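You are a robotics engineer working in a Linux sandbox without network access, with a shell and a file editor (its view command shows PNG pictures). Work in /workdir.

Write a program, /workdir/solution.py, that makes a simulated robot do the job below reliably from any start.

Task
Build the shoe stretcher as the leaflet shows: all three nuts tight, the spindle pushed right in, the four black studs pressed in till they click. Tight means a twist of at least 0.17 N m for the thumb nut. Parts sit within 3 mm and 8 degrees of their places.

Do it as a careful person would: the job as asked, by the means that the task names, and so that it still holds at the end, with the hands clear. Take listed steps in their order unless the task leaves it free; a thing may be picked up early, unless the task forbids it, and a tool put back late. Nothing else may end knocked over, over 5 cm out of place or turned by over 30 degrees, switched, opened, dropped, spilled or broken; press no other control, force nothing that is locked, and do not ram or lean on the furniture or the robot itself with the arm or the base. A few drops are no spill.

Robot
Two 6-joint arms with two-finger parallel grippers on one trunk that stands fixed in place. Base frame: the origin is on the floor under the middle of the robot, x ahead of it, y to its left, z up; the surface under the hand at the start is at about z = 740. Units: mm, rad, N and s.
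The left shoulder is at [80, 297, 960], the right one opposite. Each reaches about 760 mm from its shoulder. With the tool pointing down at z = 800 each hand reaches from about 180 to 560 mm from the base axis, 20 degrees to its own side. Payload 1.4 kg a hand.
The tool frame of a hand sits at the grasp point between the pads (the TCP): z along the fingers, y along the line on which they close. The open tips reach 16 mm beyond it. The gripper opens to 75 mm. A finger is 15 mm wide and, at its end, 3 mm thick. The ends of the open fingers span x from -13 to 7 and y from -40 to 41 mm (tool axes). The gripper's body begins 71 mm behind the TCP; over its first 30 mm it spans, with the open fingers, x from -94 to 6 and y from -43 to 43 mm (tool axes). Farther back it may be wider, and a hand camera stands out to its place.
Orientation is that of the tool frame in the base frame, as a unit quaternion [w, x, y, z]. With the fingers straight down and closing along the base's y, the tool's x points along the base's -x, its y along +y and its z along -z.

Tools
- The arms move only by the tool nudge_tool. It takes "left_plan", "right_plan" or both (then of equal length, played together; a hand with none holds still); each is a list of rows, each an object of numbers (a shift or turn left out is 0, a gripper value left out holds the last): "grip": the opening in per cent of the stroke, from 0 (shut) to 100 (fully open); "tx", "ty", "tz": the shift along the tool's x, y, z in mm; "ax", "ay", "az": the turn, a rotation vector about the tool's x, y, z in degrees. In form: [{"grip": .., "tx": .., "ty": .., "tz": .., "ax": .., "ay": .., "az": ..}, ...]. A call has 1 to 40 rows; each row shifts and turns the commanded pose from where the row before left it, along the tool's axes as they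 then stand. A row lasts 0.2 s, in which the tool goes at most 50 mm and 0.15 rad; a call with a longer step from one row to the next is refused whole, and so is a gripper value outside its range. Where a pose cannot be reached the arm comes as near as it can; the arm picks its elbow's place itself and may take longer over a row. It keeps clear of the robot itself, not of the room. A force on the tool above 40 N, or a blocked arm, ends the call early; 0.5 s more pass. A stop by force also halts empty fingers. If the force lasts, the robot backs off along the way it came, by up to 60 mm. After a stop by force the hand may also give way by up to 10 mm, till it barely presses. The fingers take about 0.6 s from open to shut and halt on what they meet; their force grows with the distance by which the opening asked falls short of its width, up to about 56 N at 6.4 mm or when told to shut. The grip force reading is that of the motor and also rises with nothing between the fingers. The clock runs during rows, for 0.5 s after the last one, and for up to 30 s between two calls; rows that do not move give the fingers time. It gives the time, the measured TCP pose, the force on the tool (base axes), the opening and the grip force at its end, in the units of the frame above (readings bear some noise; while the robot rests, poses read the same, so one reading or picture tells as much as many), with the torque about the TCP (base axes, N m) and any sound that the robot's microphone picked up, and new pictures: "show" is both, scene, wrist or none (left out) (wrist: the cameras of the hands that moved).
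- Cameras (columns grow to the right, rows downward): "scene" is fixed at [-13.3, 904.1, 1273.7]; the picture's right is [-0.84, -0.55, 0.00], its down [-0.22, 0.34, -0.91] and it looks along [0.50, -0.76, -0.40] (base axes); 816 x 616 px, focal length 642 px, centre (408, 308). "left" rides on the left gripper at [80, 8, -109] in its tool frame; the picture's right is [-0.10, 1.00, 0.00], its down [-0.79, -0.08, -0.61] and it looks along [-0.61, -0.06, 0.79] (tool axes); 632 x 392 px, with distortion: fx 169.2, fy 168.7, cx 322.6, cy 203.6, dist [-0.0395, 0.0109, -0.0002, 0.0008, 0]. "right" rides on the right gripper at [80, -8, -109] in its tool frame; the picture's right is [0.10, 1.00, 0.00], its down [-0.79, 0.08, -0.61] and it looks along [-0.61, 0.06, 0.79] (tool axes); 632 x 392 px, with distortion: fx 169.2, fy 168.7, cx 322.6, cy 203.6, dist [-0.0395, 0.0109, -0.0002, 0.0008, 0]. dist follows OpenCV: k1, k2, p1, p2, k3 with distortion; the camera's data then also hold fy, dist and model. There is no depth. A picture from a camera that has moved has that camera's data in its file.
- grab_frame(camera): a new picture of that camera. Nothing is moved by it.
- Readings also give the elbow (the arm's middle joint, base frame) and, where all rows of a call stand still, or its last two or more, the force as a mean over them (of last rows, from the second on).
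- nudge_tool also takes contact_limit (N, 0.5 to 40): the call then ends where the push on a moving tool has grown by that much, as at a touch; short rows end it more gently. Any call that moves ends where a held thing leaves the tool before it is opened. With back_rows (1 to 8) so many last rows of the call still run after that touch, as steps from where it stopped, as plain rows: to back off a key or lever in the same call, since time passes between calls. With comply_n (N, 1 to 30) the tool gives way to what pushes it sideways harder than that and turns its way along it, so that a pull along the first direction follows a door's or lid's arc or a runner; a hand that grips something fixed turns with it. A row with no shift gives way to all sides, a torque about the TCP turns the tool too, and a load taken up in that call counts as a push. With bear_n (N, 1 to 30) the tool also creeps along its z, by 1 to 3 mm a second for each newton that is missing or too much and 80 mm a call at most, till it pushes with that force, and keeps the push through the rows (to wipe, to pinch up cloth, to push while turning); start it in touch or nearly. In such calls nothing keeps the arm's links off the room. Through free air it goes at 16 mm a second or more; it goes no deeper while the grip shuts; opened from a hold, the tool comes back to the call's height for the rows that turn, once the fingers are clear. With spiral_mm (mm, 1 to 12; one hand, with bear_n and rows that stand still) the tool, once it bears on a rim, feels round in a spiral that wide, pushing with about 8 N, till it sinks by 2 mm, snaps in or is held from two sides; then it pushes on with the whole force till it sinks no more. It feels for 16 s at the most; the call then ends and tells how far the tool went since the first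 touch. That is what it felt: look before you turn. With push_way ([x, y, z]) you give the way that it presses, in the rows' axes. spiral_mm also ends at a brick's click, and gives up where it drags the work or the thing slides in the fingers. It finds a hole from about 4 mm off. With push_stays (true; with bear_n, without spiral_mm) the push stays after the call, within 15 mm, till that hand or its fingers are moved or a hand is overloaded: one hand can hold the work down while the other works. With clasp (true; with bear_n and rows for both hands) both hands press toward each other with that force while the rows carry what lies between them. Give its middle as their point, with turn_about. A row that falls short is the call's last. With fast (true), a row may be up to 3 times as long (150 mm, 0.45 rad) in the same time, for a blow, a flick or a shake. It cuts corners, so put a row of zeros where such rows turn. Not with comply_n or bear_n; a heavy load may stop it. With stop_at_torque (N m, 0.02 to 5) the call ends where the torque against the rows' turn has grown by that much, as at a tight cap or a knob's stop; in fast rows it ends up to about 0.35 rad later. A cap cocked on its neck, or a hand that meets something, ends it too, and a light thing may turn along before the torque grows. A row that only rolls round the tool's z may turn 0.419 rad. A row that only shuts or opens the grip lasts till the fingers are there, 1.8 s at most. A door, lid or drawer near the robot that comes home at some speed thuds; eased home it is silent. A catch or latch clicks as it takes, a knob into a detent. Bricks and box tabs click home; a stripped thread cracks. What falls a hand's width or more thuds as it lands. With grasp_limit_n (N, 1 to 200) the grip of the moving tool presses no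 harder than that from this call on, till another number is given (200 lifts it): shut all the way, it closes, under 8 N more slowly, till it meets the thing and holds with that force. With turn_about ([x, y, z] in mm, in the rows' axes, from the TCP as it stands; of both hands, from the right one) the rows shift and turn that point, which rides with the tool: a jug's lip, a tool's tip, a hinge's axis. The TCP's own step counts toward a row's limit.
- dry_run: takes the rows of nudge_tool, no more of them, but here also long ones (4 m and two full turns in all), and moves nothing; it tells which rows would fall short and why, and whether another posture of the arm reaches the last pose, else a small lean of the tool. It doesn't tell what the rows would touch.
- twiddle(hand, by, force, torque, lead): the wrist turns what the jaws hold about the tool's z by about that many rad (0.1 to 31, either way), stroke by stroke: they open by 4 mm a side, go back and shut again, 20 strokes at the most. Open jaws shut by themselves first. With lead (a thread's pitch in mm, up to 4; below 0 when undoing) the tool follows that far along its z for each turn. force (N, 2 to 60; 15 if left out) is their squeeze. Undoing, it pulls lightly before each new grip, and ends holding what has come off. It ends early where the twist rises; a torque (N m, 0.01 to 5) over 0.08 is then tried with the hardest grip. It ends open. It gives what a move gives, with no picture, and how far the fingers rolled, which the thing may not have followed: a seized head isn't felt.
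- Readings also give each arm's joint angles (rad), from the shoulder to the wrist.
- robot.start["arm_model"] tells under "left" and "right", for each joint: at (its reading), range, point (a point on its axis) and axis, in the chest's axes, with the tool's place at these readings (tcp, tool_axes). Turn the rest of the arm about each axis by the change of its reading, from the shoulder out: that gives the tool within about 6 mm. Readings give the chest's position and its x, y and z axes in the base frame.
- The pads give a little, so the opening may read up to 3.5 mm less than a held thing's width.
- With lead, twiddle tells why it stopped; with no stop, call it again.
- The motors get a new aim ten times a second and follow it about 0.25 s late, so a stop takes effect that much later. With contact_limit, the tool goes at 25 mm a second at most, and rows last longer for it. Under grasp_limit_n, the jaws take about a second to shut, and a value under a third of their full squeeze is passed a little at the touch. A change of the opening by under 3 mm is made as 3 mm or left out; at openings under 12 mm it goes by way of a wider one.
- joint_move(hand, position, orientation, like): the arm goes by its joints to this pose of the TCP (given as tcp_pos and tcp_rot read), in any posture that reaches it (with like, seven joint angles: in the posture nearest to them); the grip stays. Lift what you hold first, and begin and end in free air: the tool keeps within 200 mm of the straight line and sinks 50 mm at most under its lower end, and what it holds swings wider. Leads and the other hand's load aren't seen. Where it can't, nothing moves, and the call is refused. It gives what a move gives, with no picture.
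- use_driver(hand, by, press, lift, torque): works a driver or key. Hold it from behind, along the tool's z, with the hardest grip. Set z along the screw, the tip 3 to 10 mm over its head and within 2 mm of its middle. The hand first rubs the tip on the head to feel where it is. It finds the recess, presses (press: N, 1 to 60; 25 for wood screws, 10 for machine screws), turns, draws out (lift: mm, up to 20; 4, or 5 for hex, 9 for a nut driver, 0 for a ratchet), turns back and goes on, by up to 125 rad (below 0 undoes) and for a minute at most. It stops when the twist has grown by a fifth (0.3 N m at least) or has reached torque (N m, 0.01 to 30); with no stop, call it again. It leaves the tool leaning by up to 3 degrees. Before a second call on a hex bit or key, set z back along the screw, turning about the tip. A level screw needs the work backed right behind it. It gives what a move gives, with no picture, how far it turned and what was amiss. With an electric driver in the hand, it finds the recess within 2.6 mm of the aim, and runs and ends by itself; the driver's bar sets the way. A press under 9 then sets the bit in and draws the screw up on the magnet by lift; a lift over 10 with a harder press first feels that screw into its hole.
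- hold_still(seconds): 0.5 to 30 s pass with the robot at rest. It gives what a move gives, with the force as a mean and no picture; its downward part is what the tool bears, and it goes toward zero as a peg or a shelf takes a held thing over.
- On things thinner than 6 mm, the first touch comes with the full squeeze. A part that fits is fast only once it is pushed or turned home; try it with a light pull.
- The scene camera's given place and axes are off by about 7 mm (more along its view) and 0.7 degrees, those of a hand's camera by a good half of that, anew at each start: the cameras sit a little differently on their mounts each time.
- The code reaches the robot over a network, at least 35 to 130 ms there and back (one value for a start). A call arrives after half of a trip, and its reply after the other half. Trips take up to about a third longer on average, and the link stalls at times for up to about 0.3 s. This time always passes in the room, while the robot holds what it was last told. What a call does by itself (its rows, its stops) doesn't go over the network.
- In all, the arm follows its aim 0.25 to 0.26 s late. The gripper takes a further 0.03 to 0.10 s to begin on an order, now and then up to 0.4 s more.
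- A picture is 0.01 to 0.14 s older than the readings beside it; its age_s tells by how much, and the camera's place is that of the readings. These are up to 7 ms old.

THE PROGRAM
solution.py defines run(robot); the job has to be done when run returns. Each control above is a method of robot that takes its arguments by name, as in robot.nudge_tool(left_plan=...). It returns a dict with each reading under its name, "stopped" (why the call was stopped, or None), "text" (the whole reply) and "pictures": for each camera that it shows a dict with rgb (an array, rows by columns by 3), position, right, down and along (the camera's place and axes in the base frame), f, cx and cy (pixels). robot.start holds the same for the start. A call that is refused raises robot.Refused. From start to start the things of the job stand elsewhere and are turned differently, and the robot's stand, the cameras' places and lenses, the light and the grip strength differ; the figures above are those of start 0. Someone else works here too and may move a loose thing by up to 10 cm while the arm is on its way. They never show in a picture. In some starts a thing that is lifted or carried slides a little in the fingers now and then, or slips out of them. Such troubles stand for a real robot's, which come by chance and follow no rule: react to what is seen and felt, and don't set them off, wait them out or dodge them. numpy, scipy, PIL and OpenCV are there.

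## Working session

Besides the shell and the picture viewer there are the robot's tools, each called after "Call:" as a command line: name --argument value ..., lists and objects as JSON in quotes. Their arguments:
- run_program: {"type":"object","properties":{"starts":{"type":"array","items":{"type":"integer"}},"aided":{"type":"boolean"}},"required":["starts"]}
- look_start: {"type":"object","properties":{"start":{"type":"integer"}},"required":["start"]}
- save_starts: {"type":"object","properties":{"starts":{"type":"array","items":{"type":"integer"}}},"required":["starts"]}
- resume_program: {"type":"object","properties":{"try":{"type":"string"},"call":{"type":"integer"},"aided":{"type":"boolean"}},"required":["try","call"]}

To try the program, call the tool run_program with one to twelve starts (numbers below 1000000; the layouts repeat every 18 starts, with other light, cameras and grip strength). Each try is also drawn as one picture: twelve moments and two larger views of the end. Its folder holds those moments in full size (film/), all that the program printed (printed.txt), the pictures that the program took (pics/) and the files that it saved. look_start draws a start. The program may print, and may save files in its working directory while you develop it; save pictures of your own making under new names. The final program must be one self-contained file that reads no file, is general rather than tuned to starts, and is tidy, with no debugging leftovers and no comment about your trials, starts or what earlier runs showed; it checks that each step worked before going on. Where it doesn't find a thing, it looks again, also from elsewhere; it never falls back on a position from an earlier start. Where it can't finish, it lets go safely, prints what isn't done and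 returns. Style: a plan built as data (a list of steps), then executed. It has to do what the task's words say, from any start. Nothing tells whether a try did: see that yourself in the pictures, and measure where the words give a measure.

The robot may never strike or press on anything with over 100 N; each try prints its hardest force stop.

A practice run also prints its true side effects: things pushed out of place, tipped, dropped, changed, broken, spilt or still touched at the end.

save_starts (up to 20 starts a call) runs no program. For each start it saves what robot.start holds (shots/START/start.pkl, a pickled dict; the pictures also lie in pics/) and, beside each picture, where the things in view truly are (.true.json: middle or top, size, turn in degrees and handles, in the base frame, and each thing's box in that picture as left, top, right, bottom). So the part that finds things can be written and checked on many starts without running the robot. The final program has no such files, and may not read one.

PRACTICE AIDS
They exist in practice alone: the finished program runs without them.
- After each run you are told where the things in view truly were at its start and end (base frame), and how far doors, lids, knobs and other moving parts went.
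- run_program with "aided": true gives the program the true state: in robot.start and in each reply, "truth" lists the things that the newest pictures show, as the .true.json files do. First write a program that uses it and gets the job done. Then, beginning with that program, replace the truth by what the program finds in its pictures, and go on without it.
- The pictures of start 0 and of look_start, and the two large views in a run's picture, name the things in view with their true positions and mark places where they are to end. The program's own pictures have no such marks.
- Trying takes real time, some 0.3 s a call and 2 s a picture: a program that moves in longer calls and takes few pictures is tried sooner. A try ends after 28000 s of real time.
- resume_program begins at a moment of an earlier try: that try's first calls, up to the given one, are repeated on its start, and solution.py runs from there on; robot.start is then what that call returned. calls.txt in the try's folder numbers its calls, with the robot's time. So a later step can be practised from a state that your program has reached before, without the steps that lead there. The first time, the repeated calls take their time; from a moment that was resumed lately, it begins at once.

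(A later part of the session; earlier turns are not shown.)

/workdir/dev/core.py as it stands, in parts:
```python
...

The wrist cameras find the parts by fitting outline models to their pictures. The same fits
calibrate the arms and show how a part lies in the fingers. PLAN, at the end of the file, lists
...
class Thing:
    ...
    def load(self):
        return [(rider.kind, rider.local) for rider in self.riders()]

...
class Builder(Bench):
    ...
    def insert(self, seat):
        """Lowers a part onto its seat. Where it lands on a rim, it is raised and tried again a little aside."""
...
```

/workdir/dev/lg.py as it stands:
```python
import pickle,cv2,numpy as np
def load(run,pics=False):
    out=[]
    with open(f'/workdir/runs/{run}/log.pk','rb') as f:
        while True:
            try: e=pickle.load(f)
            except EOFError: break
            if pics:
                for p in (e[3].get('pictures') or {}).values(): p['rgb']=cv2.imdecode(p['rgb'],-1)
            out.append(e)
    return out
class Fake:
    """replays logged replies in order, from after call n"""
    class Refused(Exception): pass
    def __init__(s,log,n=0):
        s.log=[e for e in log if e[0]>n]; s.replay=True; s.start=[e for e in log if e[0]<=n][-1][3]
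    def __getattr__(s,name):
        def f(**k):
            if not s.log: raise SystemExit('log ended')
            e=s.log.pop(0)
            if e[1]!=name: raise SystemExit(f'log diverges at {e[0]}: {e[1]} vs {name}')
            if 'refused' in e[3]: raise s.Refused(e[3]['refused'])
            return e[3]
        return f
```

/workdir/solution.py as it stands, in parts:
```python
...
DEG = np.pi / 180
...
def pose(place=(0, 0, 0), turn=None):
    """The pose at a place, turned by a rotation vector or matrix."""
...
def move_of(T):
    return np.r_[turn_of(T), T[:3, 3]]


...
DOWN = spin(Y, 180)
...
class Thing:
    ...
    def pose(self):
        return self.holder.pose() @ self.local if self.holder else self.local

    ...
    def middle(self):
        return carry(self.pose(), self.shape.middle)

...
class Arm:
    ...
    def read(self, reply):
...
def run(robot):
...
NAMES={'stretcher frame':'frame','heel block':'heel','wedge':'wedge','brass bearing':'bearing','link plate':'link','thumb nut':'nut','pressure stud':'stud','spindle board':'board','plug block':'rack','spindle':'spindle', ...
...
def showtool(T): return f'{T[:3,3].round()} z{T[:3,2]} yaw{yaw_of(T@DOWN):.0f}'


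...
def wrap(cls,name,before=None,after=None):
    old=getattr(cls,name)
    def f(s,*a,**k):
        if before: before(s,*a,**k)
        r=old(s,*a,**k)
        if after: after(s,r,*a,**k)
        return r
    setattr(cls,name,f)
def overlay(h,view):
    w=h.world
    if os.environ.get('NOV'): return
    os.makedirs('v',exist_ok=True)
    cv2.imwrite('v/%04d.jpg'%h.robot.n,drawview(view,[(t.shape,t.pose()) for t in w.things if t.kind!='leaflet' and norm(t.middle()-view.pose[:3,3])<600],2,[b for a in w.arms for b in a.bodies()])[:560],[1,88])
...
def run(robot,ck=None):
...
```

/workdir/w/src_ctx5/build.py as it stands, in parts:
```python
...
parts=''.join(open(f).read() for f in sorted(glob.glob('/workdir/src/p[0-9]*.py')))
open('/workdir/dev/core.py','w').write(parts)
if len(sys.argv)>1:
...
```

```bash
cd /workdir; export OMP_NUM_THREADS=1; cat > dev/pic.py <<'EOF'
# usage: pic.py run n1 n2 ... [-c x0,y0,x1,y1] [-s scale] [-w cols]
import sys,cv2,numpy as np; sys.path.insert(0,'/workdir/dev'); import lg
a=sys.argv[1:]; opt={'-c':'190,60,450,260','-s':'2.4','-w':'2'}
for k in list(opt):
    if k in a: i=a.index(k); opt[k]=a[i+1]; del a[i:i+2]
x0,y0,x1,y1=map(int,opt['-c'].split(',')); sc=float(opt['-s']); ims=[]; L=None
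for n in a:
    if '_' in n: L={e[0]:e for e in lg.load(n) if e[3].get('pictures')}; continue
    e=L[min(L,key=lambda m:abs(m-int(n)))]
    im=cv2.imdecode(list(e[3]['pictures'].values())[0]['rgb'],-1)[y0:y1,x0:x1,::-1]
    im=cv2.resize(im,None,fx=sc,fy=sc,interpolation=cv2.INTER_CUBIC); cv2.putText(im,str(e[0]),(3,18),0,.6,(0,0,255),2); ims.append(im)
w=min(int(opt['-w']),len(ims)); ims+=[ims[0]*0]*(-len(ims)%w)
cv2.imwrite('/workdir/w/a.jpg',np.vstack([np.hstack(ims[i:i+w]) for i in range(0,len(ims),w)]),[1,90])
EOF
python dev/pic.py 020_start2 120 133 144 160; python - <<'EOF'
import sys; sys.path.insert(0,'/workdir/dev'); import lg
for e in lg.load('020_start2'):
    if e[0] in (120,133,135,144,160):
        print(e[0],[(t['name'][:7],t['centre'],t['yaw'],t.get('tilt'),t['foot_top_z']) for t in e[3]['truth'] if t['name'][:5] in('brass','stret','left ','right','wedge')])
EOF
```

```text
120 [('stretch', [314.0, 18.0, 766.0], -82.0, 0, [740.0, 791.0]), ('left to', [346.0, -58.0, 762.0], -82.0, 0, [744.0, 781.0]), ('right t', [304.0, -64.0, 762.0], -82.0, 0, [744.0, 781.0]), ('brass b', [231.0, 43.0, 755.0], -143.0, 0, [740.0, 770.0]), ('wedge', [323.0, -52.0, 764.0], -82.0, 0, [744.0, 784.0])]
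133 [('stretch', [314.0, 18.0, 766.0], -82.0, 0, [740.0, 791.0]), ('left to', [346.0, -58.0, 762.0], -82.0, 0, [744.0, 781.0]), ('right t', [304.0, -64.0, 762.0], -82.0, 0, [744.0, 781.0]), ('brass b', [316.0, -4.0, 807.0], -83.0, 1, [791.0, 822.0]), ('wedge', [323.0, -52.0, 764.0], -82.0, 0, [744.0, 784.0])]
135 [('stretch', [314.0, 18.0, 766.0], -82.0, 0, [740.0, 791.0]), ('left to', [346.0, -58.0, 762.0], -82.0, 0, [744.0, 781.0]), ('right t', [304.0, -64.0, 762.0], -82.0, 0, [744.0, 781.0]), ('brass b', [320.0, -13.0, 799.0], -83.0, 13, [781.0, 816.0]), ('wedge', [323.0, -52.0, 764.0], -82.0, 0, [744.0, 784.0])]
144 [('stretch', [314.0, 18.0, 766.0], -82.0, 0, [740.0, 791.0]), ('left to', [346.0, -58.0, 762.0], -82.0, 0, [744.0, 781.0]), ('right t', [304.0, -64.0, 762.0], -82.0, 0, [744.0, 781.0]), ('brass b', [317.0, -13.0, 794.0], -82.0, 14, [776.0, 812.0]), ('wedge', [323.0, -52.0, 764.0], -82.0, 0, [744.0, 784.0])]
160 [('stretch', [314.0, 18.0, 766.0], -82.0, 0, [740.0, 791.0]), ('left to', [346.0, -59.0, 762.0], -82.0, 0, [744.0, 781.0]), ('right t', [304.0, -64.0, 762.0], -82.0, 0, [744.0, 781.0]), ('brass b', [317.0, -14.0, 795.0], -82.0, 15, [777.0, 813.0]), ('wedge', [324.0, -52.0, 764.0], -82.0, 0, [744.0, 784.0])]
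```

View /workdir/w/a.jpg

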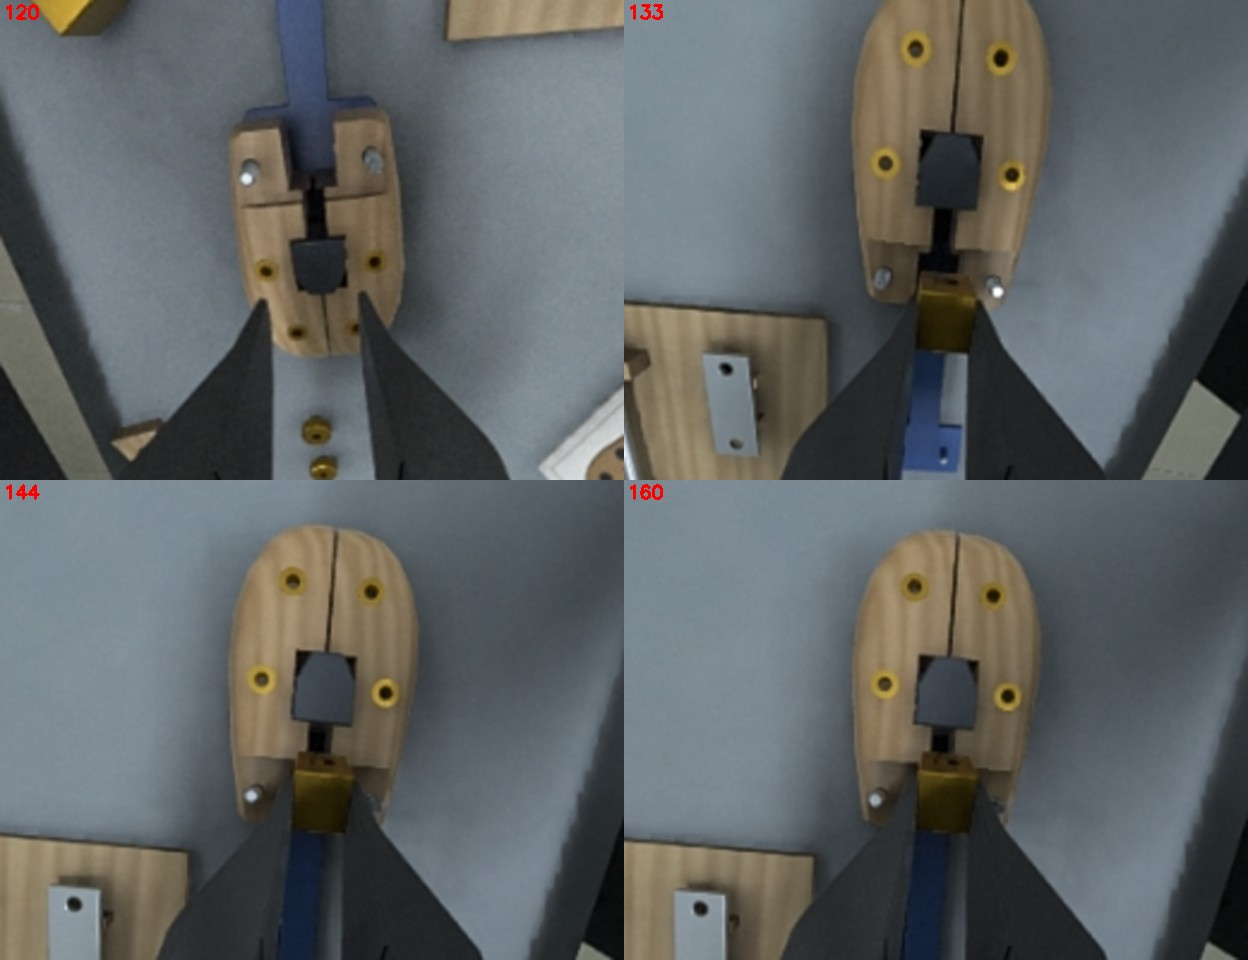

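```bash
cd /workdir; export OMP_NUM_THREADS=1; cat > dev/rp.py <<'EOF'
# offline replay of a run from a checkpoint with the current dev build: rp.py run ck [python snippet file]
import sys,os; sys.path.insert(0,'/workdir/dev'); import lg
run_,ck=sys.argv[1],int(sys.argv[2]); os.makedirs('/workdir/w/rp',exist_ok=True); os.chdir('/workdir/w/rp')
if os.path.exists('trace.txt'): os.remove('trace.txt')
exec(open('/workdir/solution.py').read())
LOG=lg.load(run_,True); fake=lg.Fake(LOG,ck)
def truth_at(n,kind): return [t for e in LOG if e[0]==n for t in e[3].get('truth',[]) if NAMES.get(t['name'])==kind]
if len(sys.argv)>3: exec(open(os.path.join('/workdir',sys.argv[3])).read())
try: run(fake,f'/workdir/runs/{run_}/ck/{ck:04d}.pkl' if ck else None)
except SystemExit as e: print(e)
EOF
cat > w/x.py <<'EOF'
def f(h,r,*w):
    n=h.robot.n
    if h.load: print(n,'tool',showtool(h.pose()),'local',move_of(DOWN@h.load.local)/np.repeat([DEG,1],3),'%.2f'%h.load.score,'est',h.load.middle(),'tilt%.0f'%(np.arccos(h.load.pose()[2,2])/DEG),[(t['centre'],t['tilt']) for t in truth_at(n,h.load.kind)]); overlay(h,h.view)
    if n>=144: raise SystemExit
wrap(Hand,'look',after=f)
EOF
python dev/rp.py 020_start2 120 w/x.py; python - <<'EOF'
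import cv2,numpy as np
cv2.imwrite('/workdir/w/a.jpg',np.hstack([cv2.resize(cv2.imread(f'/workdir/w/rp/v/{n:04d}.jpg')[280:460,560:730],None,fx=2.5,fy=2.5,interpolation=cv2.INTER_CUBIC) for n in (130,133,135)]))
EOF
```

```text
Traceback (most recent call last):
  File "/workdir/dev/rp.py", line 9, in <module>
    try: run(fake,f'/workdir/runs/{run_}/ck/{ck:04d}.pkl' if ck else None)
         ~~~^^^^^^^^^^^^^^^^^^^^^^^^^^^^^^^^^^^^^^^^^^^^^^^^^^^^^^^^^^^^^^
  File "<string>", line 2135, in run
  File "<string>", line 2116, in carry_out
KeyError: 't'
[ WARN:0@0.013] global loadsave.cpp:275 findDecoder imread_('/workdir/w/rp/v/0130.jpg'): can't open/read file: check file path/integrity
Traceback (most recent call last):
  File "<stdin>", line 2, in <module>
TypeError: 'NoneType' object is not subscriptable
```

View /workdir/w/a.jpg

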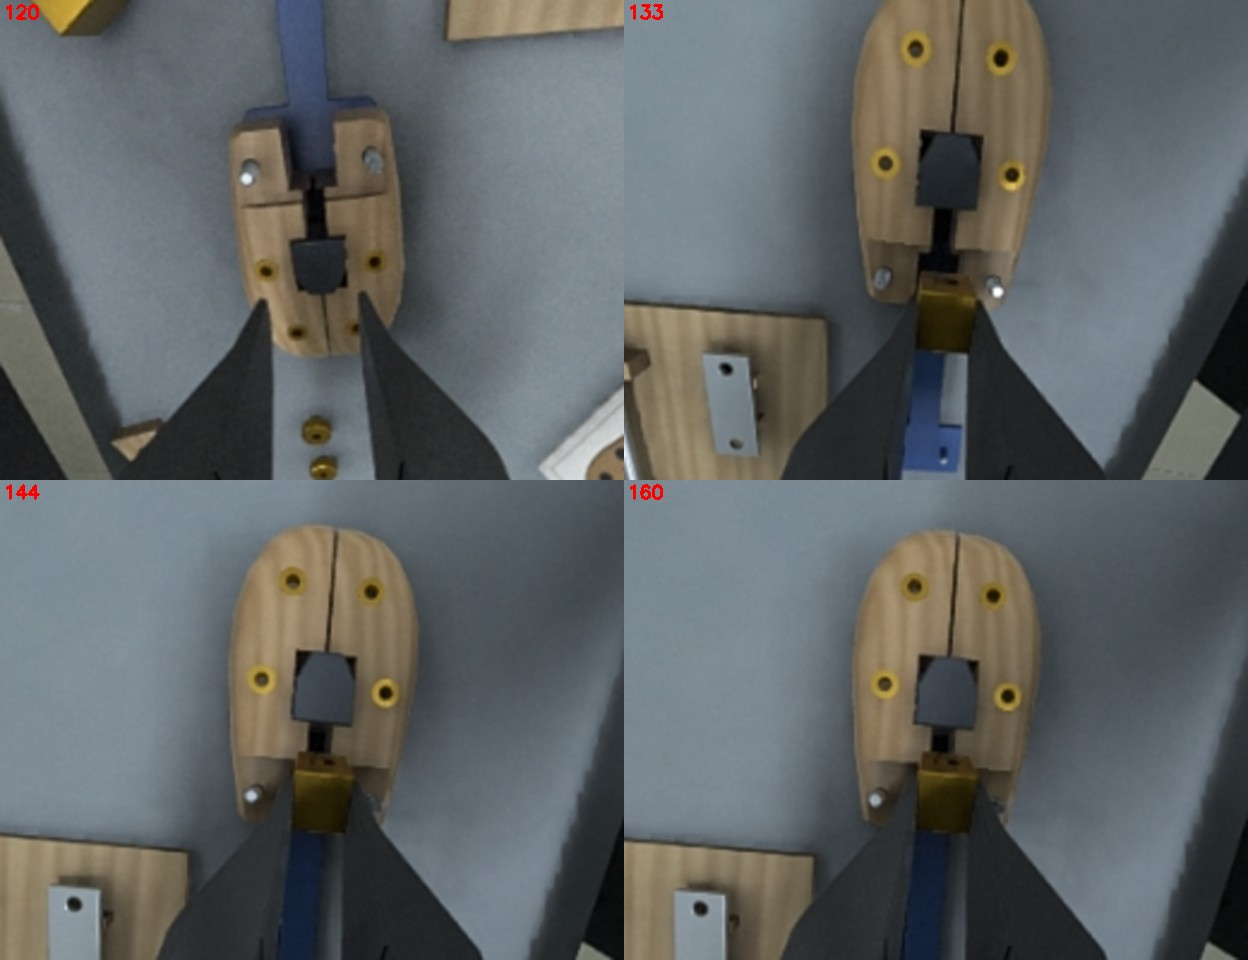

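```bash
cd /workdir; export OMP_NUM_THREADS=1; sed -i "s/s.start=\[e for e in log if e\[0\]<=n\]\[-1\]\[3\]/s.start=[e for e in log if e[0]<=n and 't' in e[3]][-1][3]/" dev/lg.py; python dev/rp.py 020_start2 120 w/x.py; python - <<'EOF'
import cv2,numpy as np
cv2.imwrite('/workdir/w/a.jpg',np.hstack([cv2.resize(cv2.imread(f'/workdir/w/rp/v/{n:04d}.jpg')[280:460,560:730],None,fx=2.5,fy=2.5,interpolation=cv2.INTER_CUBIC) for n in (130,133,135)]))
EOF
```

```text
130 tool [236.  44. 790.] z[-0.2 -0.2 -1. ] yaw37 local [  0.  -14.8   0.1   7.    0.2 -36.2] 0.85 est [233.7  42.8 767.6] tilt0 [([230.0, 43.0, 768.0], 0)]
133 tool [319.  -3. 828.] z[ 0.  -0.2 -1. ] yaw97 local [ -0.4 -29.3  -0.   16.5  -0.  -37.7] 0.81 est [318.7  -0.4 802. ] tilt15 [([316.0, -4.0, 807.0], 1)]
135 tool [323.  -6. 819.] z[ 0.1 -0.5 -0.9] yaw97 local [ -0.4 -29.7   0.2  17.5  -0.1 -38.9] 0.77 est [323.   -9.6 791.1] tilt2 [([320.0, -13.0, 799.0], 13)]
144 tool [320.  -6. 814.] z[ 0.1 -0.5 -0.9] yaw98 local [ -0.4 -29.9   0.4  17.8  -0.1 -39.1] 0.77 est [320.1 -10.  786.4] tilt0 [([317.0, -13.0, 794.0], 14)]
```

View /workdir/w/a.jpg

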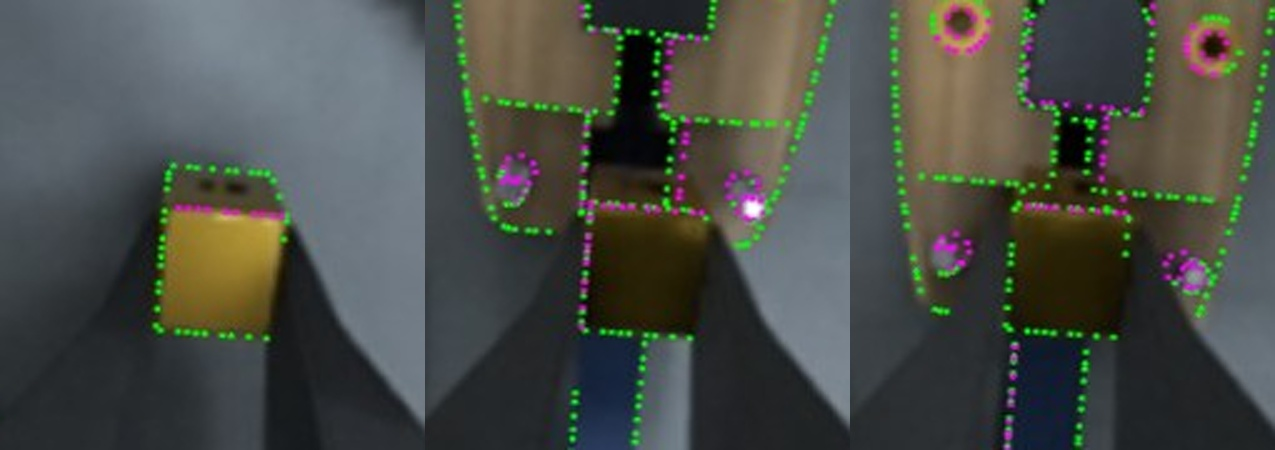

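```bash
cd /workdir; for s in 1; do sed -n '/fit the wedge 0/,$p' runs/020_start$s/trace.txt | cut -c1-130 | grep -v "^#[0-9]*     F" | head -60; sed -n '/fit the wedge 0/,/fit the wedge 1/p' runs/020_start$s/trace.txt | grep "     F"| cut -c1-130; done
```

```text
=== #81 t137 cpu29 fit the wedge 0
#81 plan wedge [293. 208. 740.] y104 left [294. 203. 784.] z[-0. -0. -1.] yaw-76 skew0 w24 o48
#85  look l wedge:T0.77
#85  observe ['wedge'] False wedge0.77
#87  look l wedge:T0.79
#89  grasped wedge F[ 0. -0.  2.] Mz-0.04 w23.0 lag[ 0.2 -0.4 -0.6] off [ 0.8 -0.7  0.9]
#91  look l 
#91  choose wedge True 0.72 moved [-0.1  0.1  0.2 -0.7  0.1  0.9]
#91  set_down wedge [420. 220. 740.] y-90
#94  look l wedge:T0.80
#98  look l wedge:T0.79
#98 plan wedge [420. 220. 740.] y-90 left [420. 225. 784.] z[-0.  0. -1.] yaw-90 skew0 w24 o48
#101  look l wedge:T0.93
#103  look l wedge:T0.92
#105  grasped wedge F[ 0. -0.  0.] Mz0.01 w23.0 lag[-0.5  0.2 -0.9] off [-0.   0.8  0.6]
#107  look l 
#107  choose wedge True 0.85 moved [-0.1 -0.4  0.2  0.3 -0.2 -0.7]
#110  look l frame:T0.73 wedge:T0.80
#112  look l frame:T0.75 wedge:T0.79
#118  look l frame:T0.69
#118  choose wedge True 0.74 moved [-0.1 -1.7  0.1 -2.1  0.2  5.1]
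#118  rests wedge [-2.   0.2  5.1] frame [302.   4. 740.] y-90
#118 SETBACK the wedge did not go right down
=== #118 t200 cpu35 fit the wedge 1
#120 plan wedge [303. -65. 749.] y-90 right [303. -58. 797.] z[-0. -0. -1.] yaw90 skew0 w24 o48
#124  look r wedge:T0.70
#126  look r wedge:T0.64
#128  grasped wedge F[-0. -0.  3.] Mz0.01 w22.9 lag[ 0.8 -0.3 -3.9] off [ 0.1 -0.4 -2.3]
#130  look r 
#130  choose wedge False 0.44 moved [-0.1 -0.2 -0.   0.2 -0.4 -2.2]
#133  look r frame:T0.75 wedge:T0.73
#135  look r frame:T0.76 wedge:T0.73
#143  look r frame:T0.77 wedge:T0.71
#151  look r frame:T0.75 wedge:T0.63
#159  look r frame:T0.78 wedge:T0.66
#167  look r frame:T0.79 wedge:T0.70
#174  look r frame:T0.74
#174  choose wedge True 0.64 moved [ 0.   0.3 -0.1  0.4 -0.1 -0.1]
#174  rests wedge [ 0.4 -0.1 -0.1] frame [302.   3. 740.] y-90
=== #174 t294 cpu41 fit the bearing 0
#174 plan bearing [381.  46. 740.] y120 left [381.  46. 777.] z[ 0.  0. -1.] yaw-60 skew0 w20 o44
#178  look l bearing:T0.92
#178  observe ['bearing', 'nut'] False beari0.92 nut0.71 nut0.00 nut0.00
#180  look l bearing:T0.82
#182  grasped bearing F[-1.  0.  1.] Mz0.00 w19.3 lag[-1.   1.5 -1.5] off [-1.   2.1  0.2]
#184  look l 
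#184  choose bearing True 0.88 moved [ 0.1  0.6 -0.7  0.7  0.3 -0.9]
#187  look l frame:T0.66 bearing:T0.81
#189  look l frame:T0.66 bearing:T0.79
#197  look l frame:T0.66 bearing:T0.68
#205  look l frame:T0.68 bearing:T0.77
#213  look l frame:T0.66 bearing:T0.72
#221  look l frame:T0.69 bearing:T0.74
#228  look l frame:T0.64
#228  choose bearing True 0.62 moved [-0.2  1.2  0.1  2.3  0.3  5.3]
#228  rests bearing [-2.2 -0.3  5.3] frame [302.   3. 740.] y-90
#228 SETBACK the bearing did not go right down
=== #228 t388 cpu52 fit the bearing 1
#230 plan bearing [302. -21. 749.] y90 right [302. -21. 786.] z[ 0. -0. -1.] yaw90 skew0 w20 o70
#234  look r bearing:T0.66
#111     F[ 1. -2. -1.] Mz0.02 w23.0 lag[0.1 1.1 0.3] off [ 1.   0.1 40.7] yaw-90
#113     F[ 1. -2. -0.] Mz-0.02 w23.0 lag[-0.2  1.1  0.8] off [ 0.1  0.7 28.3] yaw-90
#114     F[ 0. -0.  0.] Mz-0.01 w23.0 lag[-0.3  0.3 -0.8] off [ 0.4  0.7 13.2] yaw-90
#115     F[-4.  5.  0.] Mz0.01 w23.0 lag[ 0.8  0.5 -0.1] off [ 0.7 -0.5  9.2] yaw-90
```

```bash
cd /workdir; sed -n '/fit the wedge 1/,/fit the bearing 1/p' runs/020_start1/trace.txt | grep "     F\|===" | sed 's/.*lag/lag/' | cut -c1-60 | paste - - ; python - <<'EOF'
import sys; sys.path.insert(0,'/workdir/dev'); import lg
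for e in lg.load('020_start1'):
    if e[0] in (118,135,143,174,189,197,213,228):
        print(e[0],[(t['name'][:7],t['centre'],t['yaw'],t.get('tilt')) for t in e[3]['truth'] if t['name'][:5] in('brass','stret','wedge')])
EOF
```

```text
=== #118 t200 cpu35 fit the wedge 1	lag[ 0.  -2.4  3.1] off [-2.   0.2  5.1] yaw-90
lag[-0.1 -0.3  3.4] off [-2.   0.2  5.1] yaw-90	lag[1.4 1.2 4.6] off [ 5.  -0.8 18. ] yaw90
lag[-0.   0.  -0.2] off [-0.4  0.1 41.4] yaw91	lag[-1.2  0.9 -9.7] off [-0.2  1.3 38.8] yaw90
lag[-1.3 -0.7 -7. ] off [-1.7  1.2 39. ] yaw91	lag[-0.1  0.4 -7. ] off [ 0.7 -1.4 39. ] yaw91
lag[-0.7 -1.7 -7.1] off [-1.5  0.7 39.1] yaw90	lag[ 0.1 -0.9 -7. ] off [-1.  -0.7 39.1] yaw91
lag[1.4 0.2 4.4] off [ 2.3 -2.5 40.7] yaw91	lag[-1.4 -1.9 -6.4] off [-0.5  0.7 38.7] yaw91
lag[-1.  -2.1 -7.2] off [-1.3  1.1 39. ] yaw90	lag[-0.8 -1.7 -6.9] off [-0.5 -0.8 39. ] yaw90
lag[-0.2 -1.1 -6.7] off [ 1.6 -0.3 38.7] yaw91	lag[-0.9 -1.4 -7.3] off [-1.   0.7 39.1] yaw91
lag[1.2 1.8 2.8] off [ 4.4 -3.5 42.2] yaw90	lag[-0.5 -1.2 -6.7] off [ 0.7 -1.3 38.8] yaw90
lag[-0.6 -1.3 -7. ] off [ 0.2  1.1 38.9] yaw90	lag[-1.3 -1.  -6.8] off [-0.7  0.  38.8] yaw91
lag[-0.3 -1.4 -7.1] off [ 1.1 -0.9 38.9] yaw90	lag[ 0.1 -0.6 -6.7] off [-0.1  0.4 38.7] yaw90
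lag[0.6 0.8 2.4] off [ 2.3 -2.5 42.3] yaw90	lag[-2.  -0.2 -7. ] off [ 0.5  0.2 38.8] yaw91
lag[ 0.2 -1.5 -6.7] off [ 0.3 -0.4 38.5] yaw91	lag[-0.3 -1.5 -7. ] off [-2.1 -0.  38.6] yaw90
lag[ 0.  -0.4 -7. ] off [ 2.  -1.6 38.6] yaw90	lag[ 0.8 -0.2 -6.8] off [ 0.7  0.5 38.5] yaw91
lag[1.5 2.1 3.8] off [ 2.4 -2.8 40.7] yaw91	lag[-0.6 -2.1 -7.1] off [-2.7 -0.6 38.6] yaw90
lag[ 0.7 -0.7 -0.4] off [ 2.2 -0.5 32. ] yaw88	lag[ 0.7  0.3 -1. ] off [ 1.9 -0.8 17. ] yaw89
lag[ 1.  -0.8 -2. ] off [ 0.8 -1.2 11. ] yaw89	=== #174 t294 cpu41 fit the bearing 0
lag[ 1.1  0.5 -0.2] off [ 0.7 -1.  36.1] yaw-90	lag[-0.4  1.8 -6.2] off [ 1.7  1.3 30.2] yaw-90
lag[-0.2 -0.6 -6.6] off [-1.4 -0.2 29.8] yaw-89	lag[-1.3  1.7 -7.1] off [ 1.8  0.5 29.9] yaw-90
lag[ 0.6  0.5 -7.2] off [ 0.3 -0.8 30.2] yaw-90	lag[ 0.5  1.2 -6.8] off [-0.1 -0.8 30.1] yaw-90
lag[ 0.4 -1.3  3.6] off [-1.7 -0.8 32.5] yaw-89	lag[ 0.4  0.1 -6.5] off [-0.1 -0.7 29.7] yaw-89
lag[ 0.7  0.2 -6.7] off [-0.6  0.3 29.5] yaw-90	lag[ 0.6  1.4 -7. ] off [ 0.6 -1.  29.6] yaw-90
lag[ 0.4  1.8 -7.2] off [ 2.1  0.5 29.9] yaw-89	lag[ 1.3  1.6 -6.9] off [-0.7 -0.6 29.8] yaw-89
lag[2.7 0.4 4.3] off [-0.9 -3.  31.5] yaw-90	lag[ 0.3  0.7 -6.7] off [-0.4 -0.5 29.6] yaw-90
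lag[ 0.8  1.9 -7. ] off [ 1.3  0.9 29.8] yaw-90	lag[ 1.2  1.  -6.8] off [-1.8 -1.2 29.6] yaw-89
lag[ 0.4  0.6 -6.6] off [ 0.8  0.3 29.3] yaw-90	lag[ 0.   1.9 -7.3] off [ 0.1  1.7 29.6] yaw-91
lag[ 2.  -1.9  4.6] off [-3.9 -3.1 30.9] yaw-90	lag[-0.8  2.  -6.8] off [ 0.4 -0.1 29.5] yaw-90
lag[ 0.6  0.6 -6.7] off [ 0.1  0.3 29.3] yaw-89	lag[ 0.5  0.7 -7.1] off [-2.  -0.4 29.4] yaw-90
lag[-0.5  0.2 -6.7] off [ 0.2 -0.2 29.2] yaw-91	lag[ 1.5  2.  -7. ] off [ 1.4  0.  29.3] yaw-89
lag[0.6 0.6 4.4] off [-2.  -1.3 30.8] yaw-89	lag[ 0.6 -0.1 -7.2] off [-2.5 -1.4 29.5] yaw-89
lag[-0.2  1.1 -6.8] off [ 2.   1.  29.3] yaw-91	lag[ 0.7  1.1 -0.9] off [-1.1  0.7 23.2] yaw-90
lag[-0.2  0.8 -0.8] off [-0.   0.6 12.9] yaw-90	=== #228 t388 cpu52 fit the bearing 1
118 [('stretch', [291.0, 2.0, 766.0], -90.0, 0), ('brass b', [370.0, 43.0, 755.0], -62.0, 0), ('wedge', [292.0, -68.0, 764.0], -90.0, 0)]
135 [('stretch', [291.0, 2.0, 766.0], -90.0, 0), ('brass b', [370.0, 43.0, 755.0], -62.0, 0), ('wedge', [292.0, -67.0, 803.0], -90.0, 0)]
143 [('stretch', [291.0, 2.0, 766.0], -90.0, 0), ('brass b', [370.0, 43.0, 755.0], -62.0, 0), ('wedge', [288.0, -69.0, 802.0], -89.0, 1)]
174 [('stretch', [291.0, 2.0, 766.0], -90.0, 0), ('brass b', [370.0, 43.0, 755.0], -62.0, 0), ('wedge', [291.0, -70.0, 764.0], -91.0, 0)]
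189 [('stretch', [291.0, 2.0, 766.0], -90.0, 0), ('brass b', [291.0, -25.0, 796.0], -90.0, 1), ('wedge', [291.0, -70.0, 764.0], -91.0, 0)]
197 [('stretch', [291.0, 2.0, 766.0], -90.0, 0), ('brass b', [290.0, -24.0, 793.0], -90.0, 1), ('wedge', [291.0, -70.0, 764.0], -91.0, 0)]
213 [('stretch', [291.0, 2.0, 766.0], -90.0, 0), ('brass b', [290.0, -22.0, 793.0], -90.0, 1), ('wedge', [291.0, -70.0, 764.0], -91.0, 0)]
228 [('stretch', [291.0, 2.0, 766.0], -90.0, 0), ('brass b', [292.0, -24.0, 759.0], -90.0, 0), ('wedge', [291.0, -70.0, 764.0], -91.0, 0)]
```

```bash
cd /workdir; python dev/pic.py 020_start2 102 120 020_start1 110 174 020_start17 129 020_start6 187 -c 270,90,380,215 -s 3.8 -w 3
```

```text
(no output)
```

View /workdir/w/a.jpg

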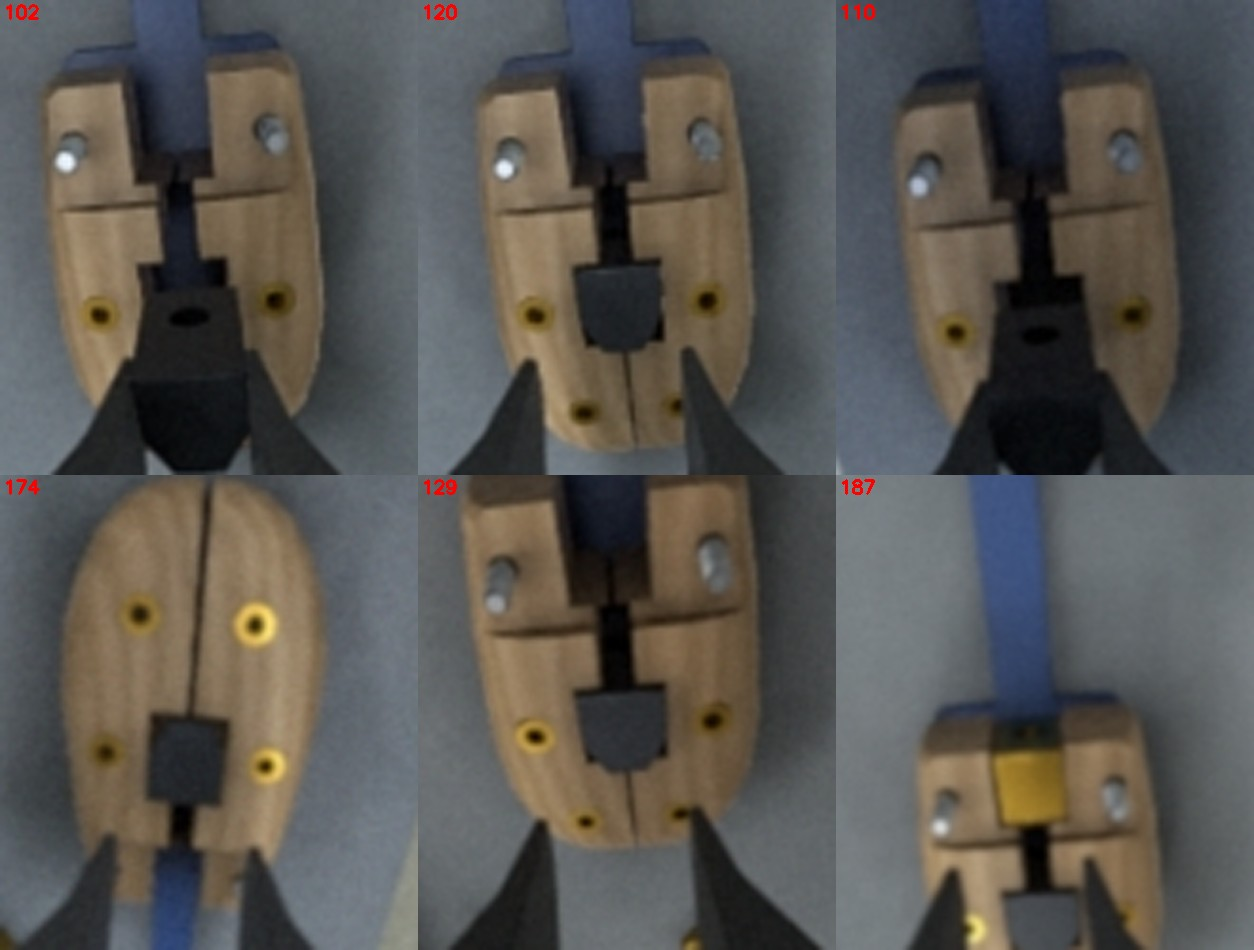

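```bash
cd /workdir; grep -B6 -A3 REFUSED runs/020_start6/trace.txt | cut -c1-170; for s in 2 1 6 17; do echo $s $(awk '/^===/{if(n)printf "%s:%d ",n,c; n=$7$8$9; c=0} /     F/{c++} END{printf "%s:%d",n,c}' runs/020_start$s/trace.txt); done; sed -n '/fit the wedge 0/,/fit the wedge 2/p' runs/020_start17/trace.txt | grep -v "     F" | cut -c1-120; python - <<'EOF'
import sys; sys.path.insert(0,'/workdir/dev'); import lg
for e in lg.load('020_start6'):
    if e[0] in (52,53): print(e[1],e[2],{k:v for k,v in e[3].items() if 'joint' in k or k=='refused'})
for e in lg.load('020_start2'):
    if e[0]==175: print(e[3]['text'][:900])
EOF
```

```text
#47     F[2. 1. 2.] Mz-0.01 w21.6 lag[ 1.8  5.3 -9.5] off [ 5.3 -3.2 48.8] yaw94
#48     F[-4. -4.  2.] Mz0.00 w21.6 lag[-0.9  4.2 -7.6] off [ 5.2 -1.8 48.2] yaw94
#49     F[ 0. -0.  2.] Mz0.03 w21.6 lag[ 0.6  4.1 -8.7] off [ 3.9 -4.2 48.6] yaw94
#50     F[-2. -1.  1.] Mz0.00 w21.6 lag[ 0.5  3.8 -8.9] off [ 4.2 -3.6 48.6] yaw94
#51     F[-2. -3.  2.] Mz-0.02 w21.6 lag[ 0.7  5.2 -9.2] off [ 4.4 -4.6 48.5] yaw94
#52     F[ 1.  1. -1.] Mz0.00 w21.6 lag[0.5 4.4 1.6] off [ 5.8 -5.9 49.3] yaw94
#53 REFUSED joint_move it found no way there; nothing moved
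#53 SETBACK the robot refused a move: it found no way there; nothing moved
=== #53 t101 cpu25 fit the right toe block 1
#53  set_down right toe [ 431. -230.  740.] y90
2 thetable0:0 frame0:0 righttoeblock:13 lefttoeblock:10 wedge0:12 bearing0:31 bearing1:0 bearing2:0 bearing3:0 bearing4:0 bearing5:0
1 thetable0:0 frame0:0 righttoeblock:6 lefttoeblock:11 wedge0:4 wedge1:32 bearing0:29 bearing1:2 bearing2:0 bearing3:0 bearing4:0 bearing5:0
6 thetable0:0 frame0:0 righttoeblock:7 righttoeblock:7 lefttoeblock:12 wedge0:17 bearing0:4 bearing1:2 bearing2:0 bearing3:0 bearing4:1 bearing5:0
17 thetable0:0 frame0:0 righttoeblock:7 lefttoeblock:10 wedge0:10 wedge1:33 wedge2:0 wedge3:0 wedge4:0 wedge5:0
=== #100 t169 cpu35 fit the wedge 0
#100 plan wedge [344. 216. 740.] y73 left [342. 209. 784.] z[ 0.1  0.2 -1. ] yaw73 skew0 w24 o48
#104  look l wedge:T0.87
#104  observe ['wedge'] False wedge0.87
#106  look l wedge:T0.88
#108  grasped wedge F[1. 0. 1.] Mz-0.01 w23.1 lag[ 0.1 -0.7  0.5] off [0.8 0.9 2. ]
#110  look l 
#110  choose wedge True 0.82 moved [ 0.1  1.4 -0.3  1.1 -0.   1.1]
#113  look l frame:T0.68 wedge:T0.78
#115  look l frame:T0.72 wedge:T0.76
#123  look l frame:T0.74 wedge:T0.82
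#129  look l frame:T0.71
#129  choose wedge True 0.73 moved [-0.2 -0.4  0.  -1.   0.1  2.1]
#129  rests wedge [-1.   0.1  2.1] frame [393.  16. 740.] y-81
#129 SETBACK the wedge did not go right down
=== #129 t220 cpu40 fit the wedge 1
#131 plan wedge [404. -53. 746.] y-81 right [403. -47. 790.] z[ 0.  -0.1 -1. ] yaw99 skew0 w24 o74
#135  look r wedge:T0.68
#137  look r wedge:T0.75
#139  grasped wedge F[-1. -0.  3.] Mz0.03 w22.8 lag[-3.2 -0.9 -9.5] off [ 1.5 -4.  -7.5]
#141  look r 
#141  choose wedge True 0.63 moved [-0.6  3.4  0.9  2.5  1.2 -1.5]
#144  look r frame:T0.70 wedge:T0.64
#146  look r frame:T0.66 wedge:T0.62
#154  look r frame:T0.70 wedge:T0.61
#162  look r frame:T0.74 wedge:T0.58
#170  look r frame:T0.74 wedge:T0.61
#178  look r frame:T0.75 wedge:T0.60
#183 SETBACK the wedge did not go in
=== #183 t313 cpu48 fit the wedge 2
nudge_tool {'right_plan': [{'ax': -0.0014, 'ay': 0.0055, 'az': -0.0755, 'tx': 0.8325, 'ty': 0.977, 'tz': -3.7849}, {'ax': -0.0014, 'ay': 0.0055, 'az': -0.0755, 'tx': 0.8316, 'ty': 0.9782, 'tz': -3.7848}, {'ax': -0.0014, 'ay': 0.0055, 'az': -0.0755, 'tx': 0.8307, 'ty': 0.9793, 'tz': -3.7847}]} {'left_joint angles': [-0.798, 0.14, 0.0, 1.806, 1.215, 1.609, -0.112], 'right_joint angles': [0.85, 1.215, 0.0, 0.52, 1.525, 1.518, -0.874], "right joints allow a turn about the tool's z of": [0.0, -1.047]}
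joint_move {'hand': 'right', 'position': [384.42827676728785, 34.59485803480127, 835.920713505523], 'like': [0.85, 1.215, 0.0, 0.52, 1.525, 1.518, -0.874], 'orientation': [0.0625095727339992, 0.7560765860207564, -0.6508866055921949, -0.028060221818099793]} {'refused': 'it found no way there; nothing moved'}
t: 292.0
left_tcp_pos: [227.5, 496.6, 950.1]
left_tcp_rot: [-0.008, -0.363, 0.932, -0.001]
left_force: [0.6, -0.1, -0.4]
left_ft_torque: [0.01, 0.02, 0.0]
left_gripper_width: 31.0
left_gripper_force: 0.2
left_joint angles: [-0.845, 0.134, 0.0, 1.805, 1.218, 1.576, -0.103]
left_elbow: [96.9, 341.1, 1222.1]
right_tcp_pos: [315.7, -3.6, 817.7]
right_tcp_rot: [0.159, 0.714, -0.653, 0.196]
right_force: [0.3, -0.3, -1.8]
right_ft_torque: [0.0, -0.03, 0.05]
right_gripper_width: 19.4
right_gripper_force: 54.0
right_joint angles: [1.045, 1.168, 0.0, 0.86, 1.525, 1.88, -0.552]
right_elbow: [191.9, -72.7, 1064.0]
right hand out of reach, approached as far as the arm can: row 1 (row 1: joint 4 at its end (1 is at the shoulder); short by 30.0 mm and 0.0 rad)
right joints allow a turn about the tool's z of: [0.0, -1.396]
chest position: [-0.2, 0.0, 960.0]
chest axes: [[1.0, 0.0, 0.0], [0.0, 1.0, 0.0],
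```

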